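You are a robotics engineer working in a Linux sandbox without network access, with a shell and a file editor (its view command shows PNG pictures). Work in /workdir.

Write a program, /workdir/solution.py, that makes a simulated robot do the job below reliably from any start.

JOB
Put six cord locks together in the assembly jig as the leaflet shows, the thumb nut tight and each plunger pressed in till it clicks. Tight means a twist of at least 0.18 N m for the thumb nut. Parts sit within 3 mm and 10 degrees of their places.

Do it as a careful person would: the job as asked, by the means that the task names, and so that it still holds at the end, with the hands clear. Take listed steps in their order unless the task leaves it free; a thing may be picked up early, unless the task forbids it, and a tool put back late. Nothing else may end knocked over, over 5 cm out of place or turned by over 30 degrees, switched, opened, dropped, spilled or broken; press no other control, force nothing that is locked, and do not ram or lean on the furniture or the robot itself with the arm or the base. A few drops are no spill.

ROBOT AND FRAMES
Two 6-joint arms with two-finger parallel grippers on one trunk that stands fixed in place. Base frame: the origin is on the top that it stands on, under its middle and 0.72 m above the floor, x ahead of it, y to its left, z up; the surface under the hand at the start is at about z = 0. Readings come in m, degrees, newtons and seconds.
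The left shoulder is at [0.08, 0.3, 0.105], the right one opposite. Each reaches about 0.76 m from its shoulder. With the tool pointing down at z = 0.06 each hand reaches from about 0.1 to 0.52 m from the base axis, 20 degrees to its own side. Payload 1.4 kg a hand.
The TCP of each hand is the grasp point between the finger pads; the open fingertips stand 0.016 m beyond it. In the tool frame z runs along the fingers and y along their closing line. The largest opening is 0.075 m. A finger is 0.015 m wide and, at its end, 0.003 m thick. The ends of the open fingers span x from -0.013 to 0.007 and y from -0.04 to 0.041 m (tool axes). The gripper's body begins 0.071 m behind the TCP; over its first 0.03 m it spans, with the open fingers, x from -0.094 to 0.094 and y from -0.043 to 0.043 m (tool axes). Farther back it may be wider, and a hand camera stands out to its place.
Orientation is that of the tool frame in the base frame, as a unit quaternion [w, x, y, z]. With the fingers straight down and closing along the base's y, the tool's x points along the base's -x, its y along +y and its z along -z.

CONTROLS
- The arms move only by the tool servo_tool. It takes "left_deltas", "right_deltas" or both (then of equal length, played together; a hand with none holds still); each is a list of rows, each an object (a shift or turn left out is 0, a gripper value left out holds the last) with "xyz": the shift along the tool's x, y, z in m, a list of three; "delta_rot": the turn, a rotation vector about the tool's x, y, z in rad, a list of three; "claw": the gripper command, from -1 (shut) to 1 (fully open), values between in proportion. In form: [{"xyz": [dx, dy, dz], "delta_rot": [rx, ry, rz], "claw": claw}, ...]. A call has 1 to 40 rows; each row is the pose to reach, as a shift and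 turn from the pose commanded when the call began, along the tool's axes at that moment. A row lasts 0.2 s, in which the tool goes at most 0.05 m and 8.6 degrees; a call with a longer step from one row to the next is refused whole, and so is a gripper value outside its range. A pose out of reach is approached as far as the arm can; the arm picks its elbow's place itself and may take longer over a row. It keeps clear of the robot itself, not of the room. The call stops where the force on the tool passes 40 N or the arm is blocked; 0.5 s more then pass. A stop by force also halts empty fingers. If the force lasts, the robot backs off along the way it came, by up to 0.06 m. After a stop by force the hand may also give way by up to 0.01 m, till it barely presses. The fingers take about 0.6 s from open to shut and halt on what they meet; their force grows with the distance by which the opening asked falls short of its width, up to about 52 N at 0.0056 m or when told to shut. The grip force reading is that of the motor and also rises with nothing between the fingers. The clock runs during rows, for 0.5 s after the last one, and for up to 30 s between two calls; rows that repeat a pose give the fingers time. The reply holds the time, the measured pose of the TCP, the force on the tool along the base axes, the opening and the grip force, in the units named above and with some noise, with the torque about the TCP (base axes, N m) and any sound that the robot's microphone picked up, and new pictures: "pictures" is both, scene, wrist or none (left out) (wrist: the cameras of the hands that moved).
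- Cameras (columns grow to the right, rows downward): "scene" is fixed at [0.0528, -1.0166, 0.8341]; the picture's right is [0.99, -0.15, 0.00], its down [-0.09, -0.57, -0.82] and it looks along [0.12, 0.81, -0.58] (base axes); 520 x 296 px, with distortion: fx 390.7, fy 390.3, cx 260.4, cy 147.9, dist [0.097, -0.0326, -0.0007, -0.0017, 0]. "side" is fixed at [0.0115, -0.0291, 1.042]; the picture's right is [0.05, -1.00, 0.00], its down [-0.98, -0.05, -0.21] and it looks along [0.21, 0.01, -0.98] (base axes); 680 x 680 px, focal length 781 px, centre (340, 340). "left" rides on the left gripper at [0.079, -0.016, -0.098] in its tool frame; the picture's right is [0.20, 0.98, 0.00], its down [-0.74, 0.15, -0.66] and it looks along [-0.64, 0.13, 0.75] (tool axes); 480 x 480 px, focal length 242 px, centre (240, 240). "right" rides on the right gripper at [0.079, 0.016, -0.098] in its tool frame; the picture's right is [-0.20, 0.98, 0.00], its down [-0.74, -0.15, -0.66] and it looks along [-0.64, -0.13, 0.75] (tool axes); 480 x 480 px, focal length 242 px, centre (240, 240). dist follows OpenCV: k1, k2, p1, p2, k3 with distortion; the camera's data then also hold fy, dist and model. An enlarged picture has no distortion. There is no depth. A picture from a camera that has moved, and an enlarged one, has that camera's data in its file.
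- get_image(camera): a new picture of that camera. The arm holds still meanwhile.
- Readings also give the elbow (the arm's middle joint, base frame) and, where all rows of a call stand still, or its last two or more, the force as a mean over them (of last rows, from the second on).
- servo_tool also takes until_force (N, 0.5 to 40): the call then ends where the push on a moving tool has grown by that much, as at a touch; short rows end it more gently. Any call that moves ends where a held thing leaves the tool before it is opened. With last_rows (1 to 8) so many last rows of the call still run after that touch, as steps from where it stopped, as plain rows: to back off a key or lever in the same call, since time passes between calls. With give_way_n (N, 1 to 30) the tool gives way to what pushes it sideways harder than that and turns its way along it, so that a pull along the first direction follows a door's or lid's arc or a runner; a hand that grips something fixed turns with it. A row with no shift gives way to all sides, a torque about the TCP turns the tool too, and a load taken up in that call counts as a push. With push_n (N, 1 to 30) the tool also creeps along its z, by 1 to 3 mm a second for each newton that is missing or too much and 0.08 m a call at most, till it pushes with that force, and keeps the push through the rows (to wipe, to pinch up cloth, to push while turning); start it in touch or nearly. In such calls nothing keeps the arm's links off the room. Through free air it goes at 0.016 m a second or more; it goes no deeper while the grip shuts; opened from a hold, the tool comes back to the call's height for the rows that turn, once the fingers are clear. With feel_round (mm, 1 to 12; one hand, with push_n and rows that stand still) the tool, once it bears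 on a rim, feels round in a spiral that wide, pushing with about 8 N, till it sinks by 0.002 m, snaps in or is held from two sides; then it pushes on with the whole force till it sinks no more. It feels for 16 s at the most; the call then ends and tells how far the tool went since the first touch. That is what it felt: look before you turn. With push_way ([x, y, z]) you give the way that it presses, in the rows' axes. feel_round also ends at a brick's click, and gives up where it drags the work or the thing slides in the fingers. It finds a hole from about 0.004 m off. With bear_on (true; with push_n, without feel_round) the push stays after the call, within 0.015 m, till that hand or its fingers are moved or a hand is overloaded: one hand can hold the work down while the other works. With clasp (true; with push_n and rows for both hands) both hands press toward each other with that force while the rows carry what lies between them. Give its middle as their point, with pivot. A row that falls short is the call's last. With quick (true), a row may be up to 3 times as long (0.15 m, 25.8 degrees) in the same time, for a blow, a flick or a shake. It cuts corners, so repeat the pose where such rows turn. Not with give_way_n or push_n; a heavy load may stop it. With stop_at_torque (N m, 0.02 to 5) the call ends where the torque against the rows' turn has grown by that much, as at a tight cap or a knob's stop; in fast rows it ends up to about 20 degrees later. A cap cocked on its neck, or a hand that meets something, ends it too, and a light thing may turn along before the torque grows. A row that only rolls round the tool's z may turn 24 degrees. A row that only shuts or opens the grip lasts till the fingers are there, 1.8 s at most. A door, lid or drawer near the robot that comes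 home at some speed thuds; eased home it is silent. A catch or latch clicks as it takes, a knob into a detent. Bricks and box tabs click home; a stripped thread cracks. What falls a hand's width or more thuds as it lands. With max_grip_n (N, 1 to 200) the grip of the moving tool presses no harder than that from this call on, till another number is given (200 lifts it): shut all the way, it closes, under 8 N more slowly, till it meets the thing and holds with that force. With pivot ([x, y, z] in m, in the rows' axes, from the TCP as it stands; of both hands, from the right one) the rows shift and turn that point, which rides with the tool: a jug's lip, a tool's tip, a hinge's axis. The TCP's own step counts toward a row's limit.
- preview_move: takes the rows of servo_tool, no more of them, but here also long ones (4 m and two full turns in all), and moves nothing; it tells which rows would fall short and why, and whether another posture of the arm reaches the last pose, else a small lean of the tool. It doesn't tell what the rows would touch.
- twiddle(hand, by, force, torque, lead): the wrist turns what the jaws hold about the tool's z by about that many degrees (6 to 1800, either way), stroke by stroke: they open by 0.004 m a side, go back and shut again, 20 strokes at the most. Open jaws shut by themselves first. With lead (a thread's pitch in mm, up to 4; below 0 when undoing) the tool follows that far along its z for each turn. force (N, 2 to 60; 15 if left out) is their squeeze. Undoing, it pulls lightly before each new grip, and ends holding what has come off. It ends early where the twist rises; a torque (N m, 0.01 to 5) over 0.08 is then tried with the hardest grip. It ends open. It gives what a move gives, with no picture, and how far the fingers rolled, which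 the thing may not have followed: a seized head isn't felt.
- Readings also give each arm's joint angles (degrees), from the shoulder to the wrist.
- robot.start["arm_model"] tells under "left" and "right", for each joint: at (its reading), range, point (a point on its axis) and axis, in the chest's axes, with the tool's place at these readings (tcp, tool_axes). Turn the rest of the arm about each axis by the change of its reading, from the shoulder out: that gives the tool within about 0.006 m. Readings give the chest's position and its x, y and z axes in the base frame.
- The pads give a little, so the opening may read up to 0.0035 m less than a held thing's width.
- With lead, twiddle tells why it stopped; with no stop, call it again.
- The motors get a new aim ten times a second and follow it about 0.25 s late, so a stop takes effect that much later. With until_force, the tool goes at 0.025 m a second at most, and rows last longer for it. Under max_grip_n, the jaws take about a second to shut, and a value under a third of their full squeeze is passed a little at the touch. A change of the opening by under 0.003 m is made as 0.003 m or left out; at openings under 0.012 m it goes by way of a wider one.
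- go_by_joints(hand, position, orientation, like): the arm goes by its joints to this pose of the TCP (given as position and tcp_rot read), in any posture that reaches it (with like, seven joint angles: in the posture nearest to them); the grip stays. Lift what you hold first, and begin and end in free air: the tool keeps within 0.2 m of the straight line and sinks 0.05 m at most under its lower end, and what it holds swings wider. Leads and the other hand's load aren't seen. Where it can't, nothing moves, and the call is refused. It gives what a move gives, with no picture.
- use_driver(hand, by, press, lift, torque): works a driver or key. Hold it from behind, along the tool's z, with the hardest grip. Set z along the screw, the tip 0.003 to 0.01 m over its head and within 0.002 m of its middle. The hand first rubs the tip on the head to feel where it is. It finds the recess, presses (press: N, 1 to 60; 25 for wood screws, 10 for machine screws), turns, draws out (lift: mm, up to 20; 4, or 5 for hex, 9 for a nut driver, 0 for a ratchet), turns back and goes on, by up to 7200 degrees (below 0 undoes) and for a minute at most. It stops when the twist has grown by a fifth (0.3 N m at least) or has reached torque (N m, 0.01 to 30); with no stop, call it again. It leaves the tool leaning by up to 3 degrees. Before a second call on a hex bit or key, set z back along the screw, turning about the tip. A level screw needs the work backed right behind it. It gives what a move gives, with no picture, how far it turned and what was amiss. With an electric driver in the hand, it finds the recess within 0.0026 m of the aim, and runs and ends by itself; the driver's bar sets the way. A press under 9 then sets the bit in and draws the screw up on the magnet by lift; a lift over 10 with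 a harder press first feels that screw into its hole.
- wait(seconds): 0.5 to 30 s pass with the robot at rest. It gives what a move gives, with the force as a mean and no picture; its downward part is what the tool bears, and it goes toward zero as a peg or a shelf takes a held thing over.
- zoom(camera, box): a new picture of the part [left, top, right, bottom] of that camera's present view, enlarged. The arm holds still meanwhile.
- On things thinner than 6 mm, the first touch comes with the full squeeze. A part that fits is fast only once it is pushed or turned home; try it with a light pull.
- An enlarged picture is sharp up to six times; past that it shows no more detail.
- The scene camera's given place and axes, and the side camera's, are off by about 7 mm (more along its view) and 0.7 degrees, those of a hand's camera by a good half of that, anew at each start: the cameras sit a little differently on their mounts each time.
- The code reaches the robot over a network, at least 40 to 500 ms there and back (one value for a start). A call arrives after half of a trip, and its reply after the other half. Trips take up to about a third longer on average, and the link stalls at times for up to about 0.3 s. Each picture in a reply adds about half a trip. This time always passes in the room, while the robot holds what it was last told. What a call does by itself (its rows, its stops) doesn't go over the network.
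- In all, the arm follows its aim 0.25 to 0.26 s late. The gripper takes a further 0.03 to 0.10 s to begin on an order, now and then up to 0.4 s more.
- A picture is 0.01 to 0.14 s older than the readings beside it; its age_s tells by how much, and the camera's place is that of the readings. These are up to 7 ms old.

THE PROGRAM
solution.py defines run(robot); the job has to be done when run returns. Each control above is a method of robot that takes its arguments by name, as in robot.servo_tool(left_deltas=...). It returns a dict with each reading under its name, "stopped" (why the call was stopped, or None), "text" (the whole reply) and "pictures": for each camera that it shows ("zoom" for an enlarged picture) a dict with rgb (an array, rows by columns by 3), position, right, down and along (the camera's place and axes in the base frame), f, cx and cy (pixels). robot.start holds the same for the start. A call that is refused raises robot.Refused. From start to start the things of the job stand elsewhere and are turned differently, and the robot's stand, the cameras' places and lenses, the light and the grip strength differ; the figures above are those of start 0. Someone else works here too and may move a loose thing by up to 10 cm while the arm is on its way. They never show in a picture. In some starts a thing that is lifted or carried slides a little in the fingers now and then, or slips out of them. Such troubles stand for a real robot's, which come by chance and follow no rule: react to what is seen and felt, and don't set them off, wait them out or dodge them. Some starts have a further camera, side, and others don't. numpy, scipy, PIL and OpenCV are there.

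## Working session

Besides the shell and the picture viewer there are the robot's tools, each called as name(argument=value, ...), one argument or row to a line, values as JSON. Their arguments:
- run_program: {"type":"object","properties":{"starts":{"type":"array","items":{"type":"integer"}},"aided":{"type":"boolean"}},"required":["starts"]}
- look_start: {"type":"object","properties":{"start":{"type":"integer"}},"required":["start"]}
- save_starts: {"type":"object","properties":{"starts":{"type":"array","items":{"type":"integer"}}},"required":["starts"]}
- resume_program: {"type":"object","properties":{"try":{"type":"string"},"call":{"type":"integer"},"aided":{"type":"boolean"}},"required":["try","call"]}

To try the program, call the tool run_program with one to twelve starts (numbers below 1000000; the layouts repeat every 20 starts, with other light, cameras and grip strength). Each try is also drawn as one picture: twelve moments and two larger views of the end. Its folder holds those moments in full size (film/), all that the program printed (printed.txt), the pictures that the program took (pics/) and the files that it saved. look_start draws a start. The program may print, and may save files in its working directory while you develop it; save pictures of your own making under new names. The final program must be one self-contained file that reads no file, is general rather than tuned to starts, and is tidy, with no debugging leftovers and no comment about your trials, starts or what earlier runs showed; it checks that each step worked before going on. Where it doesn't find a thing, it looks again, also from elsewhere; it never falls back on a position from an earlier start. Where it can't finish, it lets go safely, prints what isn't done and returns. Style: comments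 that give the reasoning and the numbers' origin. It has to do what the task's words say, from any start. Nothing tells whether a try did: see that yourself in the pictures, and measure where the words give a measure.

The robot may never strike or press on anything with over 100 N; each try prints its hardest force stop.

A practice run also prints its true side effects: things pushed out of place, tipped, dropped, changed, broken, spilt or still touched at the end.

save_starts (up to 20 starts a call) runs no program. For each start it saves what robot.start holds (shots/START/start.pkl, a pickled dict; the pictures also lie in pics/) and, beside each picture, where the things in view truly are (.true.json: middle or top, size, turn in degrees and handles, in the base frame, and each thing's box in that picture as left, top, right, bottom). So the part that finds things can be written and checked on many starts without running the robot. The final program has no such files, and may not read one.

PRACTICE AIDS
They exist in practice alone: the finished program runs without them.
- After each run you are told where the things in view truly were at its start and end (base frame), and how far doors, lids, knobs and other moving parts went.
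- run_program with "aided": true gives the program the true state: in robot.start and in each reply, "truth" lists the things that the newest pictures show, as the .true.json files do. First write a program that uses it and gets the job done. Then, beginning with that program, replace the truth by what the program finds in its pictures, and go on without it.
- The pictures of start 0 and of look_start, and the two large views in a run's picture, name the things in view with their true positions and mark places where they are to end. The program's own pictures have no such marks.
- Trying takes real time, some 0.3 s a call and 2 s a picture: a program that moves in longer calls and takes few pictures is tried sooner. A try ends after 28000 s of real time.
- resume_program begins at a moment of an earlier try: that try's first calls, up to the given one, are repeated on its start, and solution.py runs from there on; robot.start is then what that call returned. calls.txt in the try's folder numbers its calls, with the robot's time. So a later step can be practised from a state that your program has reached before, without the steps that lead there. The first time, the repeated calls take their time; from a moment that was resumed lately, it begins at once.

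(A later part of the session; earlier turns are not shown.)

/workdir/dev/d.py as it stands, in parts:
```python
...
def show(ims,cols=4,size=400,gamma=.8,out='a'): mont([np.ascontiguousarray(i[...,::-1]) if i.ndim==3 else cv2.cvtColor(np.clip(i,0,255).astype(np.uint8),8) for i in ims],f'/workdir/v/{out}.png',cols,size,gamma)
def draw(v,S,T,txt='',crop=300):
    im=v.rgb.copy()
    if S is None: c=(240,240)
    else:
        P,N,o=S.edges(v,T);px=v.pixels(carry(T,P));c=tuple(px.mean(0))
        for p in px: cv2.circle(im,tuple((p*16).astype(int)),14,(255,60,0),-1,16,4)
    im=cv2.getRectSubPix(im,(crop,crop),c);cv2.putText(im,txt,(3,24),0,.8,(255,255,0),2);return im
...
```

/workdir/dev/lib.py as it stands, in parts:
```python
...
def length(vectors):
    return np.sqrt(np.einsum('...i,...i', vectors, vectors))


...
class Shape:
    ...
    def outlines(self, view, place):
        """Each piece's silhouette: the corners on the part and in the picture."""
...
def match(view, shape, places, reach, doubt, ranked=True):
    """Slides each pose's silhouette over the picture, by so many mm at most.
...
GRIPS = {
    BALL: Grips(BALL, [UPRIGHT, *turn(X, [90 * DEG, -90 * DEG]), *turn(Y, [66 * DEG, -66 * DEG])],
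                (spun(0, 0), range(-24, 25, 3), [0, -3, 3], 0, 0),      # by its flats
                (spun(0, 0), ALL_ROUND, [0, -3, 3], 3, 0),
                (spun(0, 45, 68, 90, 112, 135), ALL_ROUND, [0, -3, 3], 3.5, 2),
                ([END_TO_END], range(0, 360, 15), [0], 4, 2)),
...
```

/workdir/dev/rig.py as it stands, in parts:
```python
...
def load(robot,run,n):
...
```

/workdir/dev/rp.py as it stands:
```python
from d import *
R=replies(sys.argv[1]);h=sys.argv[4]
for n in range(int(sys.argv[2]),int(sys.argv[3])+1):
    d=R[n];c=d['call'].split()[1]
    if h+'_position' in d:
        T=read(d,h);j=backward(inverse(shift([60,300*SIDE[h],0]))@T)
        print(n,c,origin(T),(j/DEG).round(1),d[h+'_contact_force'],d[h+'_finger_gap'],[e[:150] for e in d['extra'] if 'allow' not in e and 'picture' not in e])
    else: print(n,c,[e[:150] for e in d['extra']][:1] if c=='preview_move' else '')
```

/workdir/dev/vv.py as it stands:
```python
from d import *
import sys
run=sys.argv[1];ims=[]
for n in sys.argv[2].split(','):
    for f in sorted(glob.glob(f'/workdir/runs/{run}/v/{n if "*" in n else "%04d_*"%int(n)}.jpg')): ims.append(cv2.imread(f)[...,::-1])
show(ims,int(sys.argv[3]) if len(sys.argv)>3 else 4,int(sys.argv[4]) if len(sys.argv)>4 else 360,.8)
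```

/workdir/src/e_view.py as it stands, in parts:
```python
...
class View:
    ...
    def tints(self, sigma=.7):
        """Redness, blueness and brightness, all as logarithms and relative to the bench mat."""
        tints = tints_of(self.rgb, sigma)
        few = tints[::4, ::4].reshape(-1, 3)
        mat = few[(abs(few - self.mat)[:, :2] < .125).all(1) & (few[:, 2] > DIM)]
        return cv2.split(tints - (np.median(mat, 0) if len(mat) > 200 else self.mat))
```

View /workdir/v/a.png

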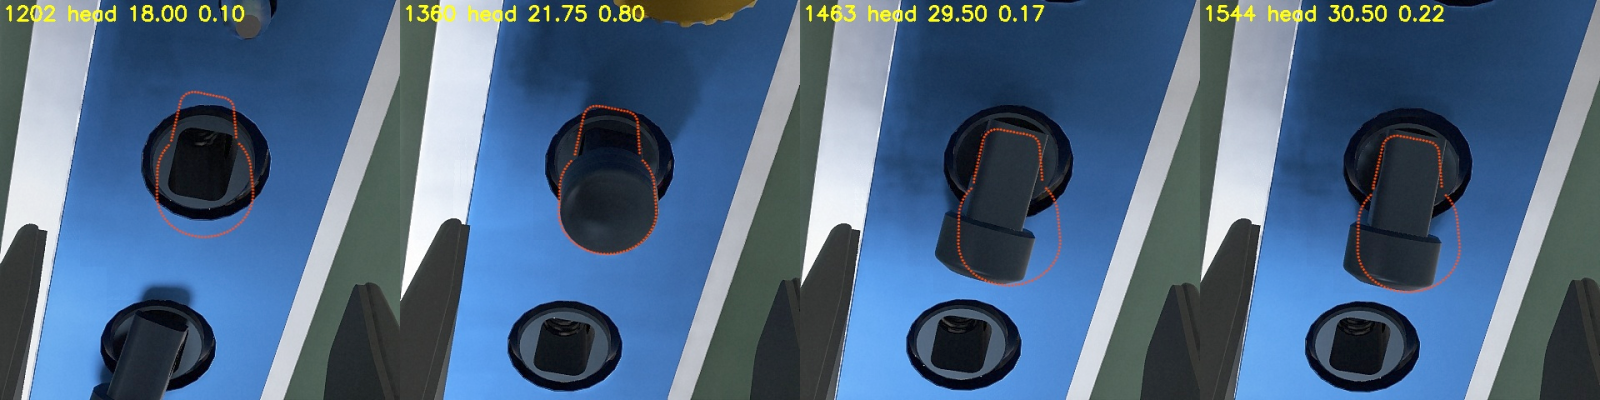

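```bash
cd /workdir && W=170 ./lg 056_start5112 960 2100 'lag\|line \|press' | head -30;  W=170 ./lg 056_start5111 160 1420 'lag\|line \|press\|track\|down\|hold' | head -90
```

```text
961 track 0.94 0.77 [0.17 0.75 0.06]
963 track 0.94 0.77 [-0.21 0.96 0.08]
963 down [0.53 0.15 -0.4 ]
966 DROP thumb nut jig [226.3 39.61 67.24] [4.63 64.23 67.24]
973 measure 0.07 [-2.5 -1.35 -10.86] [0. 0. 0.]
1028 inspect [326. -42. 0.] 0.00 ('plunger', ([329.32, -30.96, 10.6 ]), (179.0), np.float64(0.37))
1028 TROUBLE dropped for practice
1092 held [0. 0. 0.] clock: 2159.3
1386 inspect [210. -160. 0.] 30.00 ('plunger', ([205.95, -148.82, 35.82]), (79.0), np.float64(0.22))
1402 inspect [210. -140. 0.] 30.00 ('plunger', ([205.76, -145.61, 35.83]), (79.0), np.float64(0.24))
1450 inspect [210. -80. 0.] 30.00 ('plunger', ([210.75, -92.72, 36.06]), (83.0), np.float64(0.32))
1467 inspect [250. -60. 0.] 0.00 ('plunger', ([252.09, -50.95, 6.05]), (84.0), np.float64(0.95))
1480 inspect [250. -40. 0.] 0.00 ('plunger', ([252.24, -50.87, 6.05]), (84.0), np.float64(0.86))
1486 inspect [330. -40. 0.] 0.00 ('plunger', ([329.37, -28.36, 10.6 ]), (0.0), np.float64(0.32))
1490 inspect [205.67 -23.89 5.84] 0.00 ('plunger', ([194.5 , -28.19, 35.83]), (79.0), np.float64(0.29))
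1518 inspect [230. 20. 0.] 30.00 ('thumb nut', ([234.2 , 34.59, 37.99]), (179.0), np.float64(0.15))
1518 move thumb nut [234.2 34.59 37.99] 28.98 left False [0. 0. -1.]
1525 track 0.86 0.40 [-2.4 4.16 -0.08]
1528 track 0.89 0.27 [0.34 -0.78 0.02]
1585 inspect [328. -42. 0.] 0.00 ('plunger', ([328.71, -32.35, 10.6 ]), (0.0), np.float64(0.36))
1585 TROUBLE the thumb nut isn't where it was
1920 inspect [210. -160. 0.] 30.00 ('plunger', ([210.76, -152.64, 35.82]), (79.0), np.float64(0.35))
1936 inspect [210. -140. 0.] 30.00 ('plunger', ([206.4 , -142.32, 40.6 ]), (179.0), np.float64(0.3))
1983 inspect [210. -80. 0.] 30.00 ('plunger', ([211.2 , -94.36, 35.84]), (79.0), np.float64(0.25))
2000 inspect [250. -60. 0.] 0.00 ('plunger', ([251.72, -50.74, 6.05]), (84.0), np.float64(0.92))
160 DROP ball jig [243.27 -3.77 61.09] [-8.77 -24.52 61.09]
167 measure 0.22 [0.65 1.11 -4.97] [11.56 22.26 2.23]
172 measure 0.08 [-0.41 1.68 -2.57] [2.55 5.71 -21.98]
209 inspect [220. 135. 0.] 0.00 ('plunger', ([214.07, 138.98, 6.05]), (83.0), np.float64(0.77))
213 inspect [70. 17. 0.] 0.00 ('plunger', ([71.05, 8.33, 6.05]), (83.0), np.float64(0.57))
227 inspect [354.37 133.22 0. ] 5 ('spring', ([351.88, 136.94, 10. ]), (0.0), 0.7)
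274 TROUBLE dropped for practice
274 move ball [240.77 281.26 10.2 ] 2.43 left True [-0. -0. 1.]
285 DROP ball jig [226.48 -53.09 62.74] [-25.77 -73.77 62.74]
292 measure 0.20 [-2.54 0.65 -5.67] [11.45 -17.95 0.68]
296 measure 0.06 [0.32 2.4 2.16] [4.78 2.99 1.62]
314 rolled [212.89 -58.26 -3.79] 139.85 None
314 inspect [211.52 -51.5 26.2 ] 16.00 ('ball', ([212.79, -58.34, -3.95]), (139.0), np.float64(0.91))
314 TROUBLE dropped for practice
367 rolled [121.6 -33.36 9.66] 88.92 None
367 inspect [122. -32. 0.] 0.00 ('ball', ([121.4 , -33.34, 9.67]), (88.0), np.float64(0.91))
373 inspect [354.37 133.22 0. ] 5 ('spring', ([348.46, 137.59, 10. ]), (0.0), 0.7)
398 TROUBLE no hand can get at the ball
398 move ball [199.44 211.61 10.2 ] 2.53 left True [-0. -0. 1.]
418 DROP ball jig [281.1 132.01 67.05] [29.64 111.09 67.05]
425 measure 0.19 [-2.55 0.36 -4.43] [-5.72 -19.03 1.98]
428 measure 0.15 [0.34 0.51 1.82] [-0.51 7.33 -0.37]
471 inspect [354.37 133.22 0. ] 5 ('spring', ([348.25, 137.45, 10. ]), (0.0), 0.7)
491 TROUBLE dropped for practice
491 move ball [121.4 -33.34 9.67] 29.41 right False [0.05 -1. 0.02]
529 rolled [179.29 -150.53 9.35] 87.35 None
529 inspect [180.55 -149.5 9.3 ] 0.00 ('ball', ([179.09, -150.55, 9.36]), (87.0), np.float64(0.85))
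529 move ball [179.09 -150.55 9.36] 19.67 right False [-0.01 -1. 0.05]
530 move ball [179.09 -150.55 9.36] 28.90 right False [-0.01 -1. 0.05]
564 rolled [259.68 -188.5 8.85] 85.40 None
564 inspect [260.92 -189.95 8.91] 0.00 ('ball', ([259.51, -188.41, 8.86]), (85.0), np.float64(0.89))
564 move ball [259.51 -188.41 8.86] 16.76 right False [0. -1. 0.08]
587 inspect [139.96 -29.83 10.58] 0.00 ('ball', ([139.22, -29.69, 10.2 ]), (0.0), np.float64(0.83))
587 move ball [139.22 -29.69 10.2 ] 2.71 right True [-0. -0. 1.]
631 measure 0.38 [1.11 -0.27 -0.27] [6.1 5.06 5.71]
635 measure 0.37 [0.24 -1.22 1.13] [-13.14 -4.15 4.93]
687 rolled [154.98 -14.55 10.19] 90.67 None
687 inspect [156. -13. 0.] 0.00 ('ball', ([155.1 , -14.39, 10.18]), (90.0), np.float64(0.74))
697 inspect [354.37 133.22 0. ] 5 ('spring', ([348.81, 137.61, 10. ]), (0.0), 0.7)
713 TROUBLE something is in the way of the right hand
713 move ball [155.1 -14.39 10.18] 21.14 right False [-0.97 -0.23 -0.01]
761 rolled [142.27 -32.86 11.47] 75.57 None
761 inspect [140. -30.01 11.5 ] 0.00 ('ball', ([142.21, -32.67, 11.52]), (75.0), np.float64(0.72))
761 move ball [142.21 -32.67 11.52] 15.00 right False [-0.96 0.15 0.25]
796 inspect [129.6 110.69 12.24] 0.00 ('ball', ([131.29, 113.17, 10.2 ]), (0.0), np.float64(0.87))
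796 move ball [131.29 113.17 10.2 ] 2.45 left True [-0. -0. 1.]
822 at [-0.45 0.26 -0.67] 1.60
827 measure 0.91 [-0.18 0.01 -0.27] [-0.65 -0.48 -1.76]
827 move ball [308.45 51.1 11.25] 23.56 right False [0.98 0.17 -0.04]
863 rolled [177.53 -151.56 11.15] 71.84 None
863 inspect [179.74 -150.08 13.08] 0.00 ('ball', ([177.36, -151.46, 11.21]), (71.0), np.float64(0.68))
863 move ball [177.36 -151.46 11.21] 12.13 right False [0.94 0.16 0.31]
939 rolled [152.71 -48.01 11.29] 96.53 None
939 inspect [154. -47. 0.] 0.00 ('ball', ([152.9 , -48.08, 11.26]), (96.0), np.float64(0.71))
945 inspect [354.37 133.22 0. ] 5 ('spring', ([352.38, 136.99, 10. ]), (0.0), 0.7)
955 move ball [185.17 0.85 10.2 ] 2.73 right True [0. 0. 1.]
988 measure 0.52 [0.65 -0.12 2.06] [15.18 -1.22 -20.15]
992 measure 0.31 [0.1 -1.55 1.42] [3.7 -2.89 0.58]
1044 rolled [210.65 -3.13 12.83] 133.63 None
1044 inspect [214. -2. 0.] 0.00 ('ball', ([210.79, -3.17, 12.69]), (133.0), np.float64(0.71))
1053 inspect [354.37 133.22 0. ] 5 ('spring', ([348.34, 137.91, 10. ]), (0.0), 0.7)
1065 TROUBLE something is in the way of the right hand
1065 move ball [210.79 -3.17 12.69] 39.24 right False [0.7 0.18 -0.69]
1106 rolled [181.21 -147.81 10.24] 69.62 None
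1106 inspect [178.92 -149.65 12.36] 0.00 ('ball', ([181.05, -147.71, 10.31]), (69.0), np.float64(0.77))
1106 move ball [181.05 -147.71 10.31] 12.77 right False [-0.9 0.26 0.35]
1127 inspect [160.48 19.96 10.07] 0.00 ('ball', ([160.56, 19.56, 10.2 ]), (0.0), np.float64(0.86))
1127 move ball [160.56 19.56 10.2 ] 2.85 right True [-0. -0. 1.]
1153 measure 0.37 [1.16 -0.35 -0.52] [3.83 4.65 8.21]
1157 measure 0.36 [0.28 -1.13 1.23] [-7.38 -4.43 4.11]
1158 inspect [161.35 21.53 13.29] 0.00 ('ball', ([161. , 21.86, 10.2 ]), (0.0), np.float64(0.94))
1158 TROUBLE something is in the way of the right hand
1158 move ball [161. 21.86 10.2 ] 2.66 left True [-0. 0. 1.]
1181 at [0. -0.33 -0.43] 3.40
1186 measure 0.91 [0.44 0.07 0.09] [-0.68 -0.08 -1.31]
1186 move ball [152.9 -48.08 11.26] 20.82 right False [-0.98 0.16 -0.11]
1232 rolled [186.39 -150.7 12.24] 113.90 None
1232 inspect [180.02 -150.24 11.11] 0.00 ('ball', ([186.55, -150.78, 12.16]), (113.0), np.float64(0.71))
1232 move ball [186.55 -150.78 12.16] 21.03 right False [-0.87 -0.28 -0.41]
1274 rolled [161.55 -6.94 10.89] 72.18 None
1274 inspect [160.14 -9.45 11.38] 0.00 ('ball', ([161.48, -6.77, 10.95]), (72.0), np.float64(0.61))
1274 move ball [161.48 -6.77 10.95] 17.34 right False [-0.92 0.23 0.31]
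1297 inspect [160.27 -10.46 11.04] 0.00 ('ball', ([159.34, -10.69, 10.2 ]), (0.0), np.float64(0.85))
1297 move ball [159.34 -10.69 10.2 ] 2.74 right True [-0. 0. 1.]
1322 measure 0.37 [1.23 -0.34 -0.31] [6.94 5.77 5.65]
1326 measure 0.36 [0.27 -1.14 1.2 ] [-9.25 -4.88 4.25]
1328 inspect [158.83 -9.78 14.33] 0.00 ('ball', ([158.46, -10.24, 10.2 ]), (0.0), np.float64(0.85))
1328 TROUBLE something is in the way of the right hand
1328 move ball [158.46 -10.24 10.2 ] 2.75 right True [-0. -0. 1.]
1355 measure 0.42 [1.26 -0.32 -0.23] [8.72 8.03 4.15]
```

```bash
cd /workdir/dev; python3 vv.py 056_start5112 '973,1028,1386,1450,1490,1518,1525,1528' 4 360; cp ../v/a.png ../v/b.png; python3 vv.py 056_start5111 '167,172,0314_i*,631,988,1153,1322,1326' 4 360; grep -A3 ' held ' ../runs/056_start5112/log.txt | cut -c1-400; python3 rp.py 056_start5112 1088 1094 right
```

```text
1092 held [0. 0. 0.] clock: 2159.3
left_position: [0.0769, -0.2003, 0.1047]
left_tcp_rot: [-0.062, -0.187, 0.947, -0.252]
left_contact_force: [-0.6, 3.3, -0.8]
1088 zoom 
1089 servo_tool [ 266.5 -328.6  192.9] [ -7.9 -20.   15.1 -14.8  -0.1  -0.5] [-1.   0.  -1.6] 0.0749 []
1090 preview_move ['every row is in reach']
1091 servo_tool [ 266.5 -328.7  192.9] [ -7.9 -20.   15.1 -14.8  -0.1  -0.4] [-1.6 -0.1 -2. ] 0.0749 []
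1092 servo_tool [ 266.5 -328.7  192.9] [ -7.9 -20.   15.1 -14.8  -0.1  -0.4] [-1.1  0.2 -0.7] 0.0749 ['left hand out of reach, approached as far as the arm can: row 9 (row 9: the arm would meet the other arm; short by 0.015 m and 1.0 degrees)']
1093 servo_tool [ 266.5 -328.6  192.9] [ -7.9 -20.   15.1 -14.8  -0.1  -0.5] [-1.4  0.6 -2.2] 0.0749 []
1094 servo_tool [ 266.5 -328.7  192.9] [ -7.9 -20.   15.1 -14.8  -0.1  -0.4] [-0.7  1.  -0.8] 0.0749 []
```

View /workdir/v/a.png

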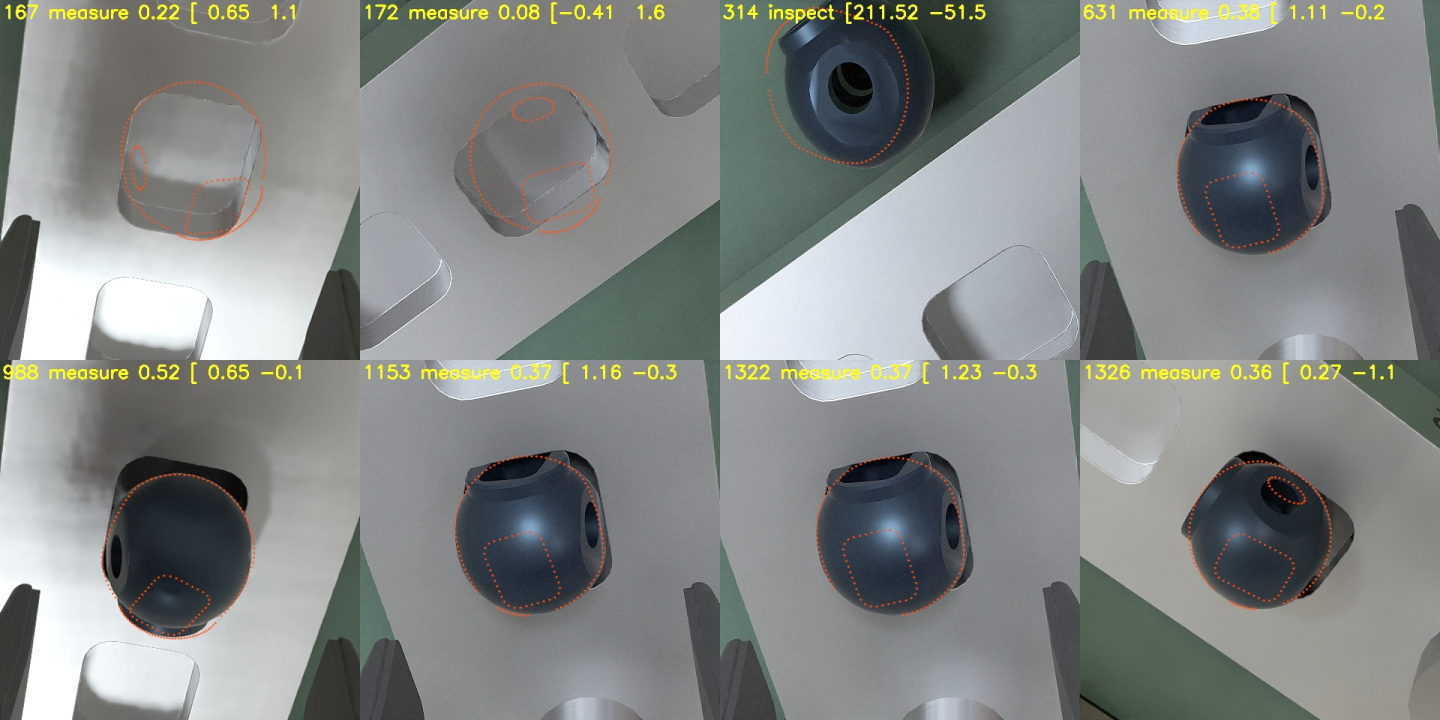

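View /workdir/v/b.png

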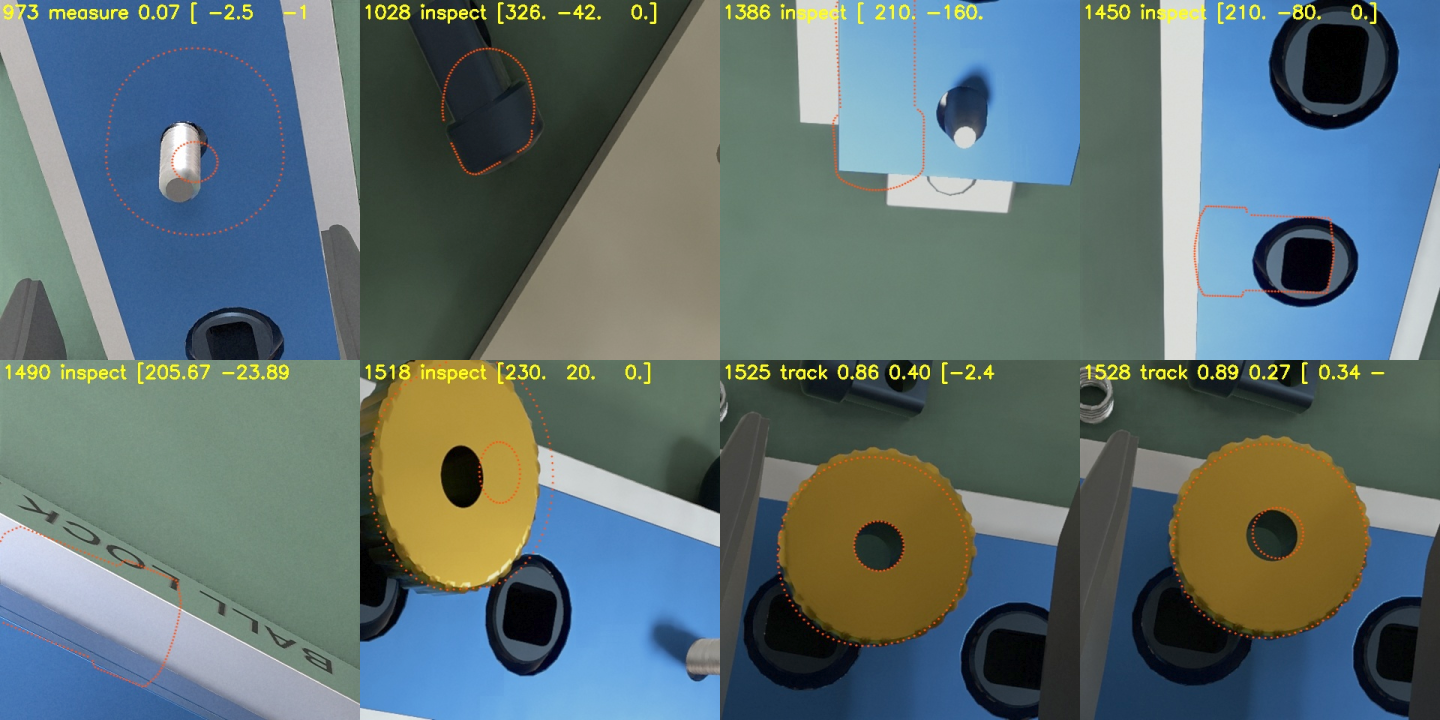

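```bash
cd /workdir && W=150 ./lg 056_start5087 1380 1565 'lag\|line \|press' | head -60; cd dev; python3 rp.py 056_start5087 1398 1406 right; cat ../src/e_view.py | sed -n 1,75p
```

```text
1382 head 23.50 0.83
1398 head 22.75 0.85
1398 move plunger [229.82 -57.02 10.6 ] 14.96 right True [0. -0. 1.]
1403 track 0.73 0.70 [0.89 1.85 0.04]
1406 inspect [230.71 -55.18 10.64] 0.00 ('plunger', ([230.45, -55.23, 10.6 ]), (0.0), np.float64(0.78))
1406 TROUBLE the right arm can't get there
1406 move plunger [230.45 -55.23 10.6 ] 11.93 left True [-0. 0. 1.]
1412 track 0.73 0.64 [0.69 -2.47 -0. ]
1415 inspect [231.14 -57.69 10.6 ] 0.00 ('plunger', ([229.56, -57.85, 10.6 ]), (0.0), np.float64(0.63))
1415 TROUBLE the left arm can't get there
1415 move plunger [229.56 -57.85 10.6 ] 19.58 right True [0. 0. 1.]
1421 track 0.73 0.63 [0.98 2.64 0.01]
1424 inspect [230.54 -55.21 10.61] 0.00 ('plunger', ([230.5 , -55.59, 10.6 ]), (0.0), np.float64(0.68))
1424 TROUBLE the right arm can't get there
1424 move plunger [230.5 -55.59 10.6 ] 11.24 right True [0. -0. 1.]
1428 track 0.71 1.00 [2.18 -1.21 0.25]
1430 track 0.89 0.91 [-1.58 0.92 0.08]
1432 track 0.90 0.90 [0.04 -0.53 -0.06]
1438 inspect [231.15 -56.41 10.87] 0.00 ('plunger', ([230.48, -55.18, 10.6 ]), (0.0), np.float64(0.8))
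1438 TROUBLE something is in the way of the right hand
1438 move plunger [230.48 -55.18 10.6 ] 14.14 right False [-0. 0. 1.]
1441 track 0.78 0.78 [0.2 0.05 -0.01]
1444 track 0.75 0.59 [0.63 -0.28 -0.03]
1449 inspect [231.31 -55.41 10.57] 0.00 ('plunger', ([229.41, -57.55, 10.6 ]), (0.0), np.float64(0.78))
1449 TROUBLE the right arm can't get there
1449 move plunger [229.41 -57.55 10.6 ] 12.06 left False [-0. 0. 1.]
1454 track 0.72 0.66 [0.77 -0.33 -0.03]
1456 track 0.71 0.64 [1.28 0.34 -0.09]
1459 track 0.62 0.60 [-0.01 -0.06 0. ]
1462 inspect [231.45 -57.6 10.48] 0.00 ('plunger', ([229.53, -57.19, 10.6 ]), (0.0), np.float64(0.75))
1462 TROUBLE the left arm can't get there
1462 move plunger [229.53 -57.19 10.6 ] 12.97 right False [0. -0. 1.]
1468 track 0.76 0.65 [1.37 2.07 -0.02]
1470 track 0.76 0.64 [0.95 -1.18 -0.04]
1472 track 0.74 0.62 [-1.26 0.93 0.05]
1474 track 0.75 0.62 [0.17 0.05 -0.01]
1481 track 0.76 0.59 [0.77 -0.25 -0.03]
1481 down [-0.98 -0.32 -0.26]
1487 hold 11.60 0.67 [-0.42 -0.04 -0.13] [-1.27 -0.51 2.02]
1501 inspect [171.11 10.14 10.79] 0.00 ('plunger', ([171.09, 10.52, 10.6 ]), (0.0), np.float64(0.9))
1501 TROUBLE the plunger hasn't stayed as it was put
1501 move plunger [171.09 10.52 10.6 ] 5.23 right True [-0. -0. 1.]
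1506 track 0.86 0.98 [1.81 0.15 0.14]
1509 track 0.87 0.98 [-0.72 -0.35 -0.06]
1520 track 0.85 0.97 [0.24 -0.06 0.02]
1520 down [0.23 -0.27 -0.55]
1526 hold 11.60 0.97 [0.12 -0.18 -0. ] [-1.41 0.91 -0.9 ]
1543 at [-0.01 0.55 -1.55] 1.40
1548 head 22.75 0.49
1564 head 21.50 0.67
1398 zoom 
1399 servo_tool [ 267.9 -329.6  192.7] [ -8.3 -19.8  15.  -15.1   0.3   0.1] [ 0.1  0.2 -1.2] 0.036 []
1400 servo_tool [ 267.8 -330.   192.8] [ -8.4 -19.8  15.  -15.    0.4   0.2] [-0.7 -0.1 -1.3] 0.0172 []
1401 servo_tool [ 296.4 -189.   138.8] [ 30.   -8.5  18.9 -23.9   3.6  47.3] [-2.2 -2.   0.3] 0.0172 []
1402 servo_tool [226.3 -43.   53.6] [ 61.4   7.   22.7 -32.5   7.1  88.4] [1.3 2.  1.2] 0.0172 []
1403 zoom 
1404 servo_tool [227.6 -43.1  75. ] [ 61.2   6.1  18.7 -27.4   7.1  88.4] [-0.4 -0.8 -2.3] 0.0172 []
1405 servo_tool [191.1 -13.9  73.8] [ 72.3  10.9  14.1 -27.9   0.9  67.2] [ 0.7 -0.1  0.7] 0.0749 []
1406 zoom 
# ---------------------------------------------------------------------------------------------
# Pictures
# ---------------------------------------------------------------------------------------------

DIM = np.log(40)    # darker pixels have no colour to go by


def smooth(image, sigma):
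    return cv2.GaussianBlur(image.astype(np.float32), (0, 0), sigma)


def tints_of(rgb, sigma):
    """Red over green, blue over green, and green, as logarithms. Black counts as the mat's colour."""
    logs = np.log(smooth(rgb, sigma) + np.float32([3.9, 5, 4.4]))
    return np.dstack([logs[..., ::2] - logs[..., 1:2], logs[..., 1]])


def mat_tints(rgb):
    """How the green mat looks to one camera. A colour cast trades red for blue and keeps their sum."""
    tints = tints_of(np.asarray(rgb), 2)
    red, blue, light = cv2.split(tints)
    return np.median(tints[(abs(red + blue + .41) < .17) & (abs(red - blue + .11) < .45) & (light > DIM)], 0)


def ramp(values, none, full):
    return np.clip((values - none) / (full - none), 0, 1)


def disc(radius):
    return cv2.getStructuringElement(cv2.MORPH_ELLIPSE, (2 * int(radius) + 1,) * 2)


def sample(image, pixels, border=cv2.BORDER_CONSTANT):
    """The image's values at any array of (column, row); zero outside it."""
    count = pixels.size // 2
    table = np.zeros((count // 512 + 1, 512, 2), np.float32)    # remap wants a small picture
    table.reshape(-1, 2)[:count] = np.clip(pixels.reshape(-1, 2), -9, 9000)
    values = cv2.remap(np.asarray(image, np.float32), table, None, cv2.INTER_LINEAR, borderMode=border)
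    return values.reshape((-1,) + image.shape[2:])[:count].reshape(pixels.shape[:-1] + image.shape[2:])


def steepest_rise(image, pixels, normals, reach):
    """Along each normal, within reach: how far off the image rises fastest, and how fast."""
    offsets = np.arange(-reach - 2.5, reach + 2.6, .5)
    profiles = sample(image, pixels[:, None] + normals[:, None] * offsets[:, None])
    slopes = 2 * gaussian_filter1d(profiles, 1.5, order=1, axis=1)[:, 4:-4]
    best = slopes[:, 1:-1].argmax(1) + 1
    before, peak, after = (slopes[np.arange(len(best)), best + k] for k in (-1, 0, 1))
    summit = np.clip(.25 * (before - after) / np.minimum(before - 2 * peak + after, -1e-9), -.5, .5)
    return offsets[4 + best] + summit, peak * (peak >= np.maximum(before, after))


def solve(misfits, start, expected, spread, rounds=3):
    """Least squares with a prior. Misfits come in units of their noise; large ones count less."""
    steps = np.diag(spread) * 1e-3
    misfit = misfits(start)
    slopes = np.array([misfits(start + step) - misfit for step in steps]).T / 1e-3
    change = np.zeros(len(start))
    for _ in range(rounds):
        weighted = slopes.T / (1 + (misfit + slopes @ change) ** 2 / 4)
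        change = -np.linalg.solve(weighted @ slopes + np.eye(len(start)),
                                  weighted @ misfit + (start - expected) / spread)
    return start + change * spread


class View:
    """A picture of a hand camera, with the posture in which it was taken."""

    def __init__(self, arm, picture):
        self.arm, self.gap, self.mat = arm, arm.gap, arm.mat
        self.rgb = np.ascontiguousarray(picture['rgb'], np.uint8)
        self.focal, self.centre = picture['f'], np.array([picture['cx'], picture['cy']]) - .5
        self.given = camera_pose(picture)
        self.place()
```

```bash
cd /workdir && cp -r src src_bak_056 && sed -n 75,113p src/e_view.py && cd dev && cat > t81.py <<'E'
from d import *
import re
rows=[]
for run in sorted(glob.glob('/workdir/runs/05[236]*')):
    for l in open(run+'/log.txt'):
        m=re.match(r"(\d+) inspect \[(.*?)\] (\S+) \('(.*?)', array\(\[(.*?)\]\), np.float64\((.*?)\), (?:np.float64\()?([\d.]+)",l)
        if not m: continue
        p=np.array(m[2].split(),float);q=np.array(m[5].split(','),float)
        rows.append((run[14:],int(m[1]),m[4],float(m[3]),length((p-q)[:2]),float(m[7]),q))
print(len(rows))
for name in ('ball','plunger','thumb nut','spring'):
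    r=[x for x in rows if x[2]==name];d=np.array([x[4] for x in r]);s=np.array([x[5] for x in r])
    print(name,len(r),'off',np.percentile(d,[50,75,90,97,100]),'share',np.percentile(s,[0,1,3,10,50]))
ims=[]
for x in rows:
    if x[5]<.48 and x[2]!='spring':
        v,n,T=pickle.load(open(f'/workdir/runs/{x[0]}/v/{x[1]:04d}_inspect.pkl','rb'));S={s.name:s for s in GRIPS}[n]
        m=np.zeros((480,480),np.uint8)
        for _,px in S.outlines(v,T): cv2.fillConvexPoly(m,px.astype(np.int32),1)
        li=np.median(v.tints(1.5)[2][m>0])
        ims.append(draw(v,S,T,'%.2f %.1f L%.1f'%(x[5],x[4],li),480))
print(len(ims));show(ims[:40],8,200)
E
python3 t81.py
```

```text
    def place(self, yaw_play=0):
        self.joints = backward(inverse(self.arm.foot) @ self.given @ inverse(self.arm.given_mount))
        self.tool = self.arm.tool_at(self.joints + np.r_[yaw_play, np.zeros(5)])
        self.camera = self.tool @ self.arm.mount()

    def pixels(self, points):
        seen = (points - origin(self.camera)) @ self.camera[:3, :3]
        return self.focal * seen[..., :2] / np.maximum(seen[..., 2:], 5) + self.centre

    def scale(self, points):
        """Pixels per mm at these points."""
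        return self.focal / np.maximum((points - origin(self.camera)) @ self.camera[:3, 2], 5)

    def normals(self, points, tangents):
        """In the picture: to the right of the way along an edge, outward for anticlockwise rims."""
        along = unit(self.pixels(points + tangents * .1) - self.pixels(points))
        return np.stack([-along[..., 1], along[..., 0]], -1)

    def open_part(self, margin):
        """1 where the picture shows the room, 0 within so many mm of the camera's own hand."""
        mask = np.zeros(self.rgb.shape[:2], np.uint8)
        mask[3:-3, 3:-3] = 1
        balls = np.vstack([fingers(self.gap), palm() + [0, 0, 0, 2]])
        centres = carry(self.tool, balls[:, :3])
        sight = unit(centres - origin(self.camera))
        across = unit(np.cross(sight, self.camera[:3, 0]))
        angles = np.arange(12)[:, None, None] * 30 * DEG
        rims = np.cos(angles) * across + np.sin(angles) * np.cross(sight, across)
        for outline in self.pixels(centres + rims * (balls[:, 3:] + margin)).swapaxes(0, 1):
            cv2.fillConvexPoly(mask, outline.round().astype(np.int32), 0)
        return mask

    def tints(self, sigma=.7):
        """Redness, blueness and brightness, all as logarithms and relative to the bench mat."""
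        tints = tints_of(self.rgb, sigma)
        few = tints[::4, ::4].reshape(-1, 3)
        mat = few[(abs(few - self.mat)[:, :2] < .125).all(1) & (few[:, 2] > DIM)]
        return cv2.split(tints - (np.median(mat, 0) if len(mat) > 200 else self.mat))
1258
ball 291 off [1.32 2.14 2.92 4.78 8.88] share [0.46 0.54 0.6  0.71 0.85]
plunger 622 off [ 3.22  4.6   6.54 11.56 18.65] share [0.18 0.27 0.32 0.6  0.82]
thumb nut 75 off [ 1.48  2.95  3.76 11.5  15.18] share [0.15 0.24 0.35 0.46 0.59]
spring 270 off [ 1.52  2.18  3.32  7.16 13.52] share [0.7 0.7 0.7 0.7 0.7]
56
```

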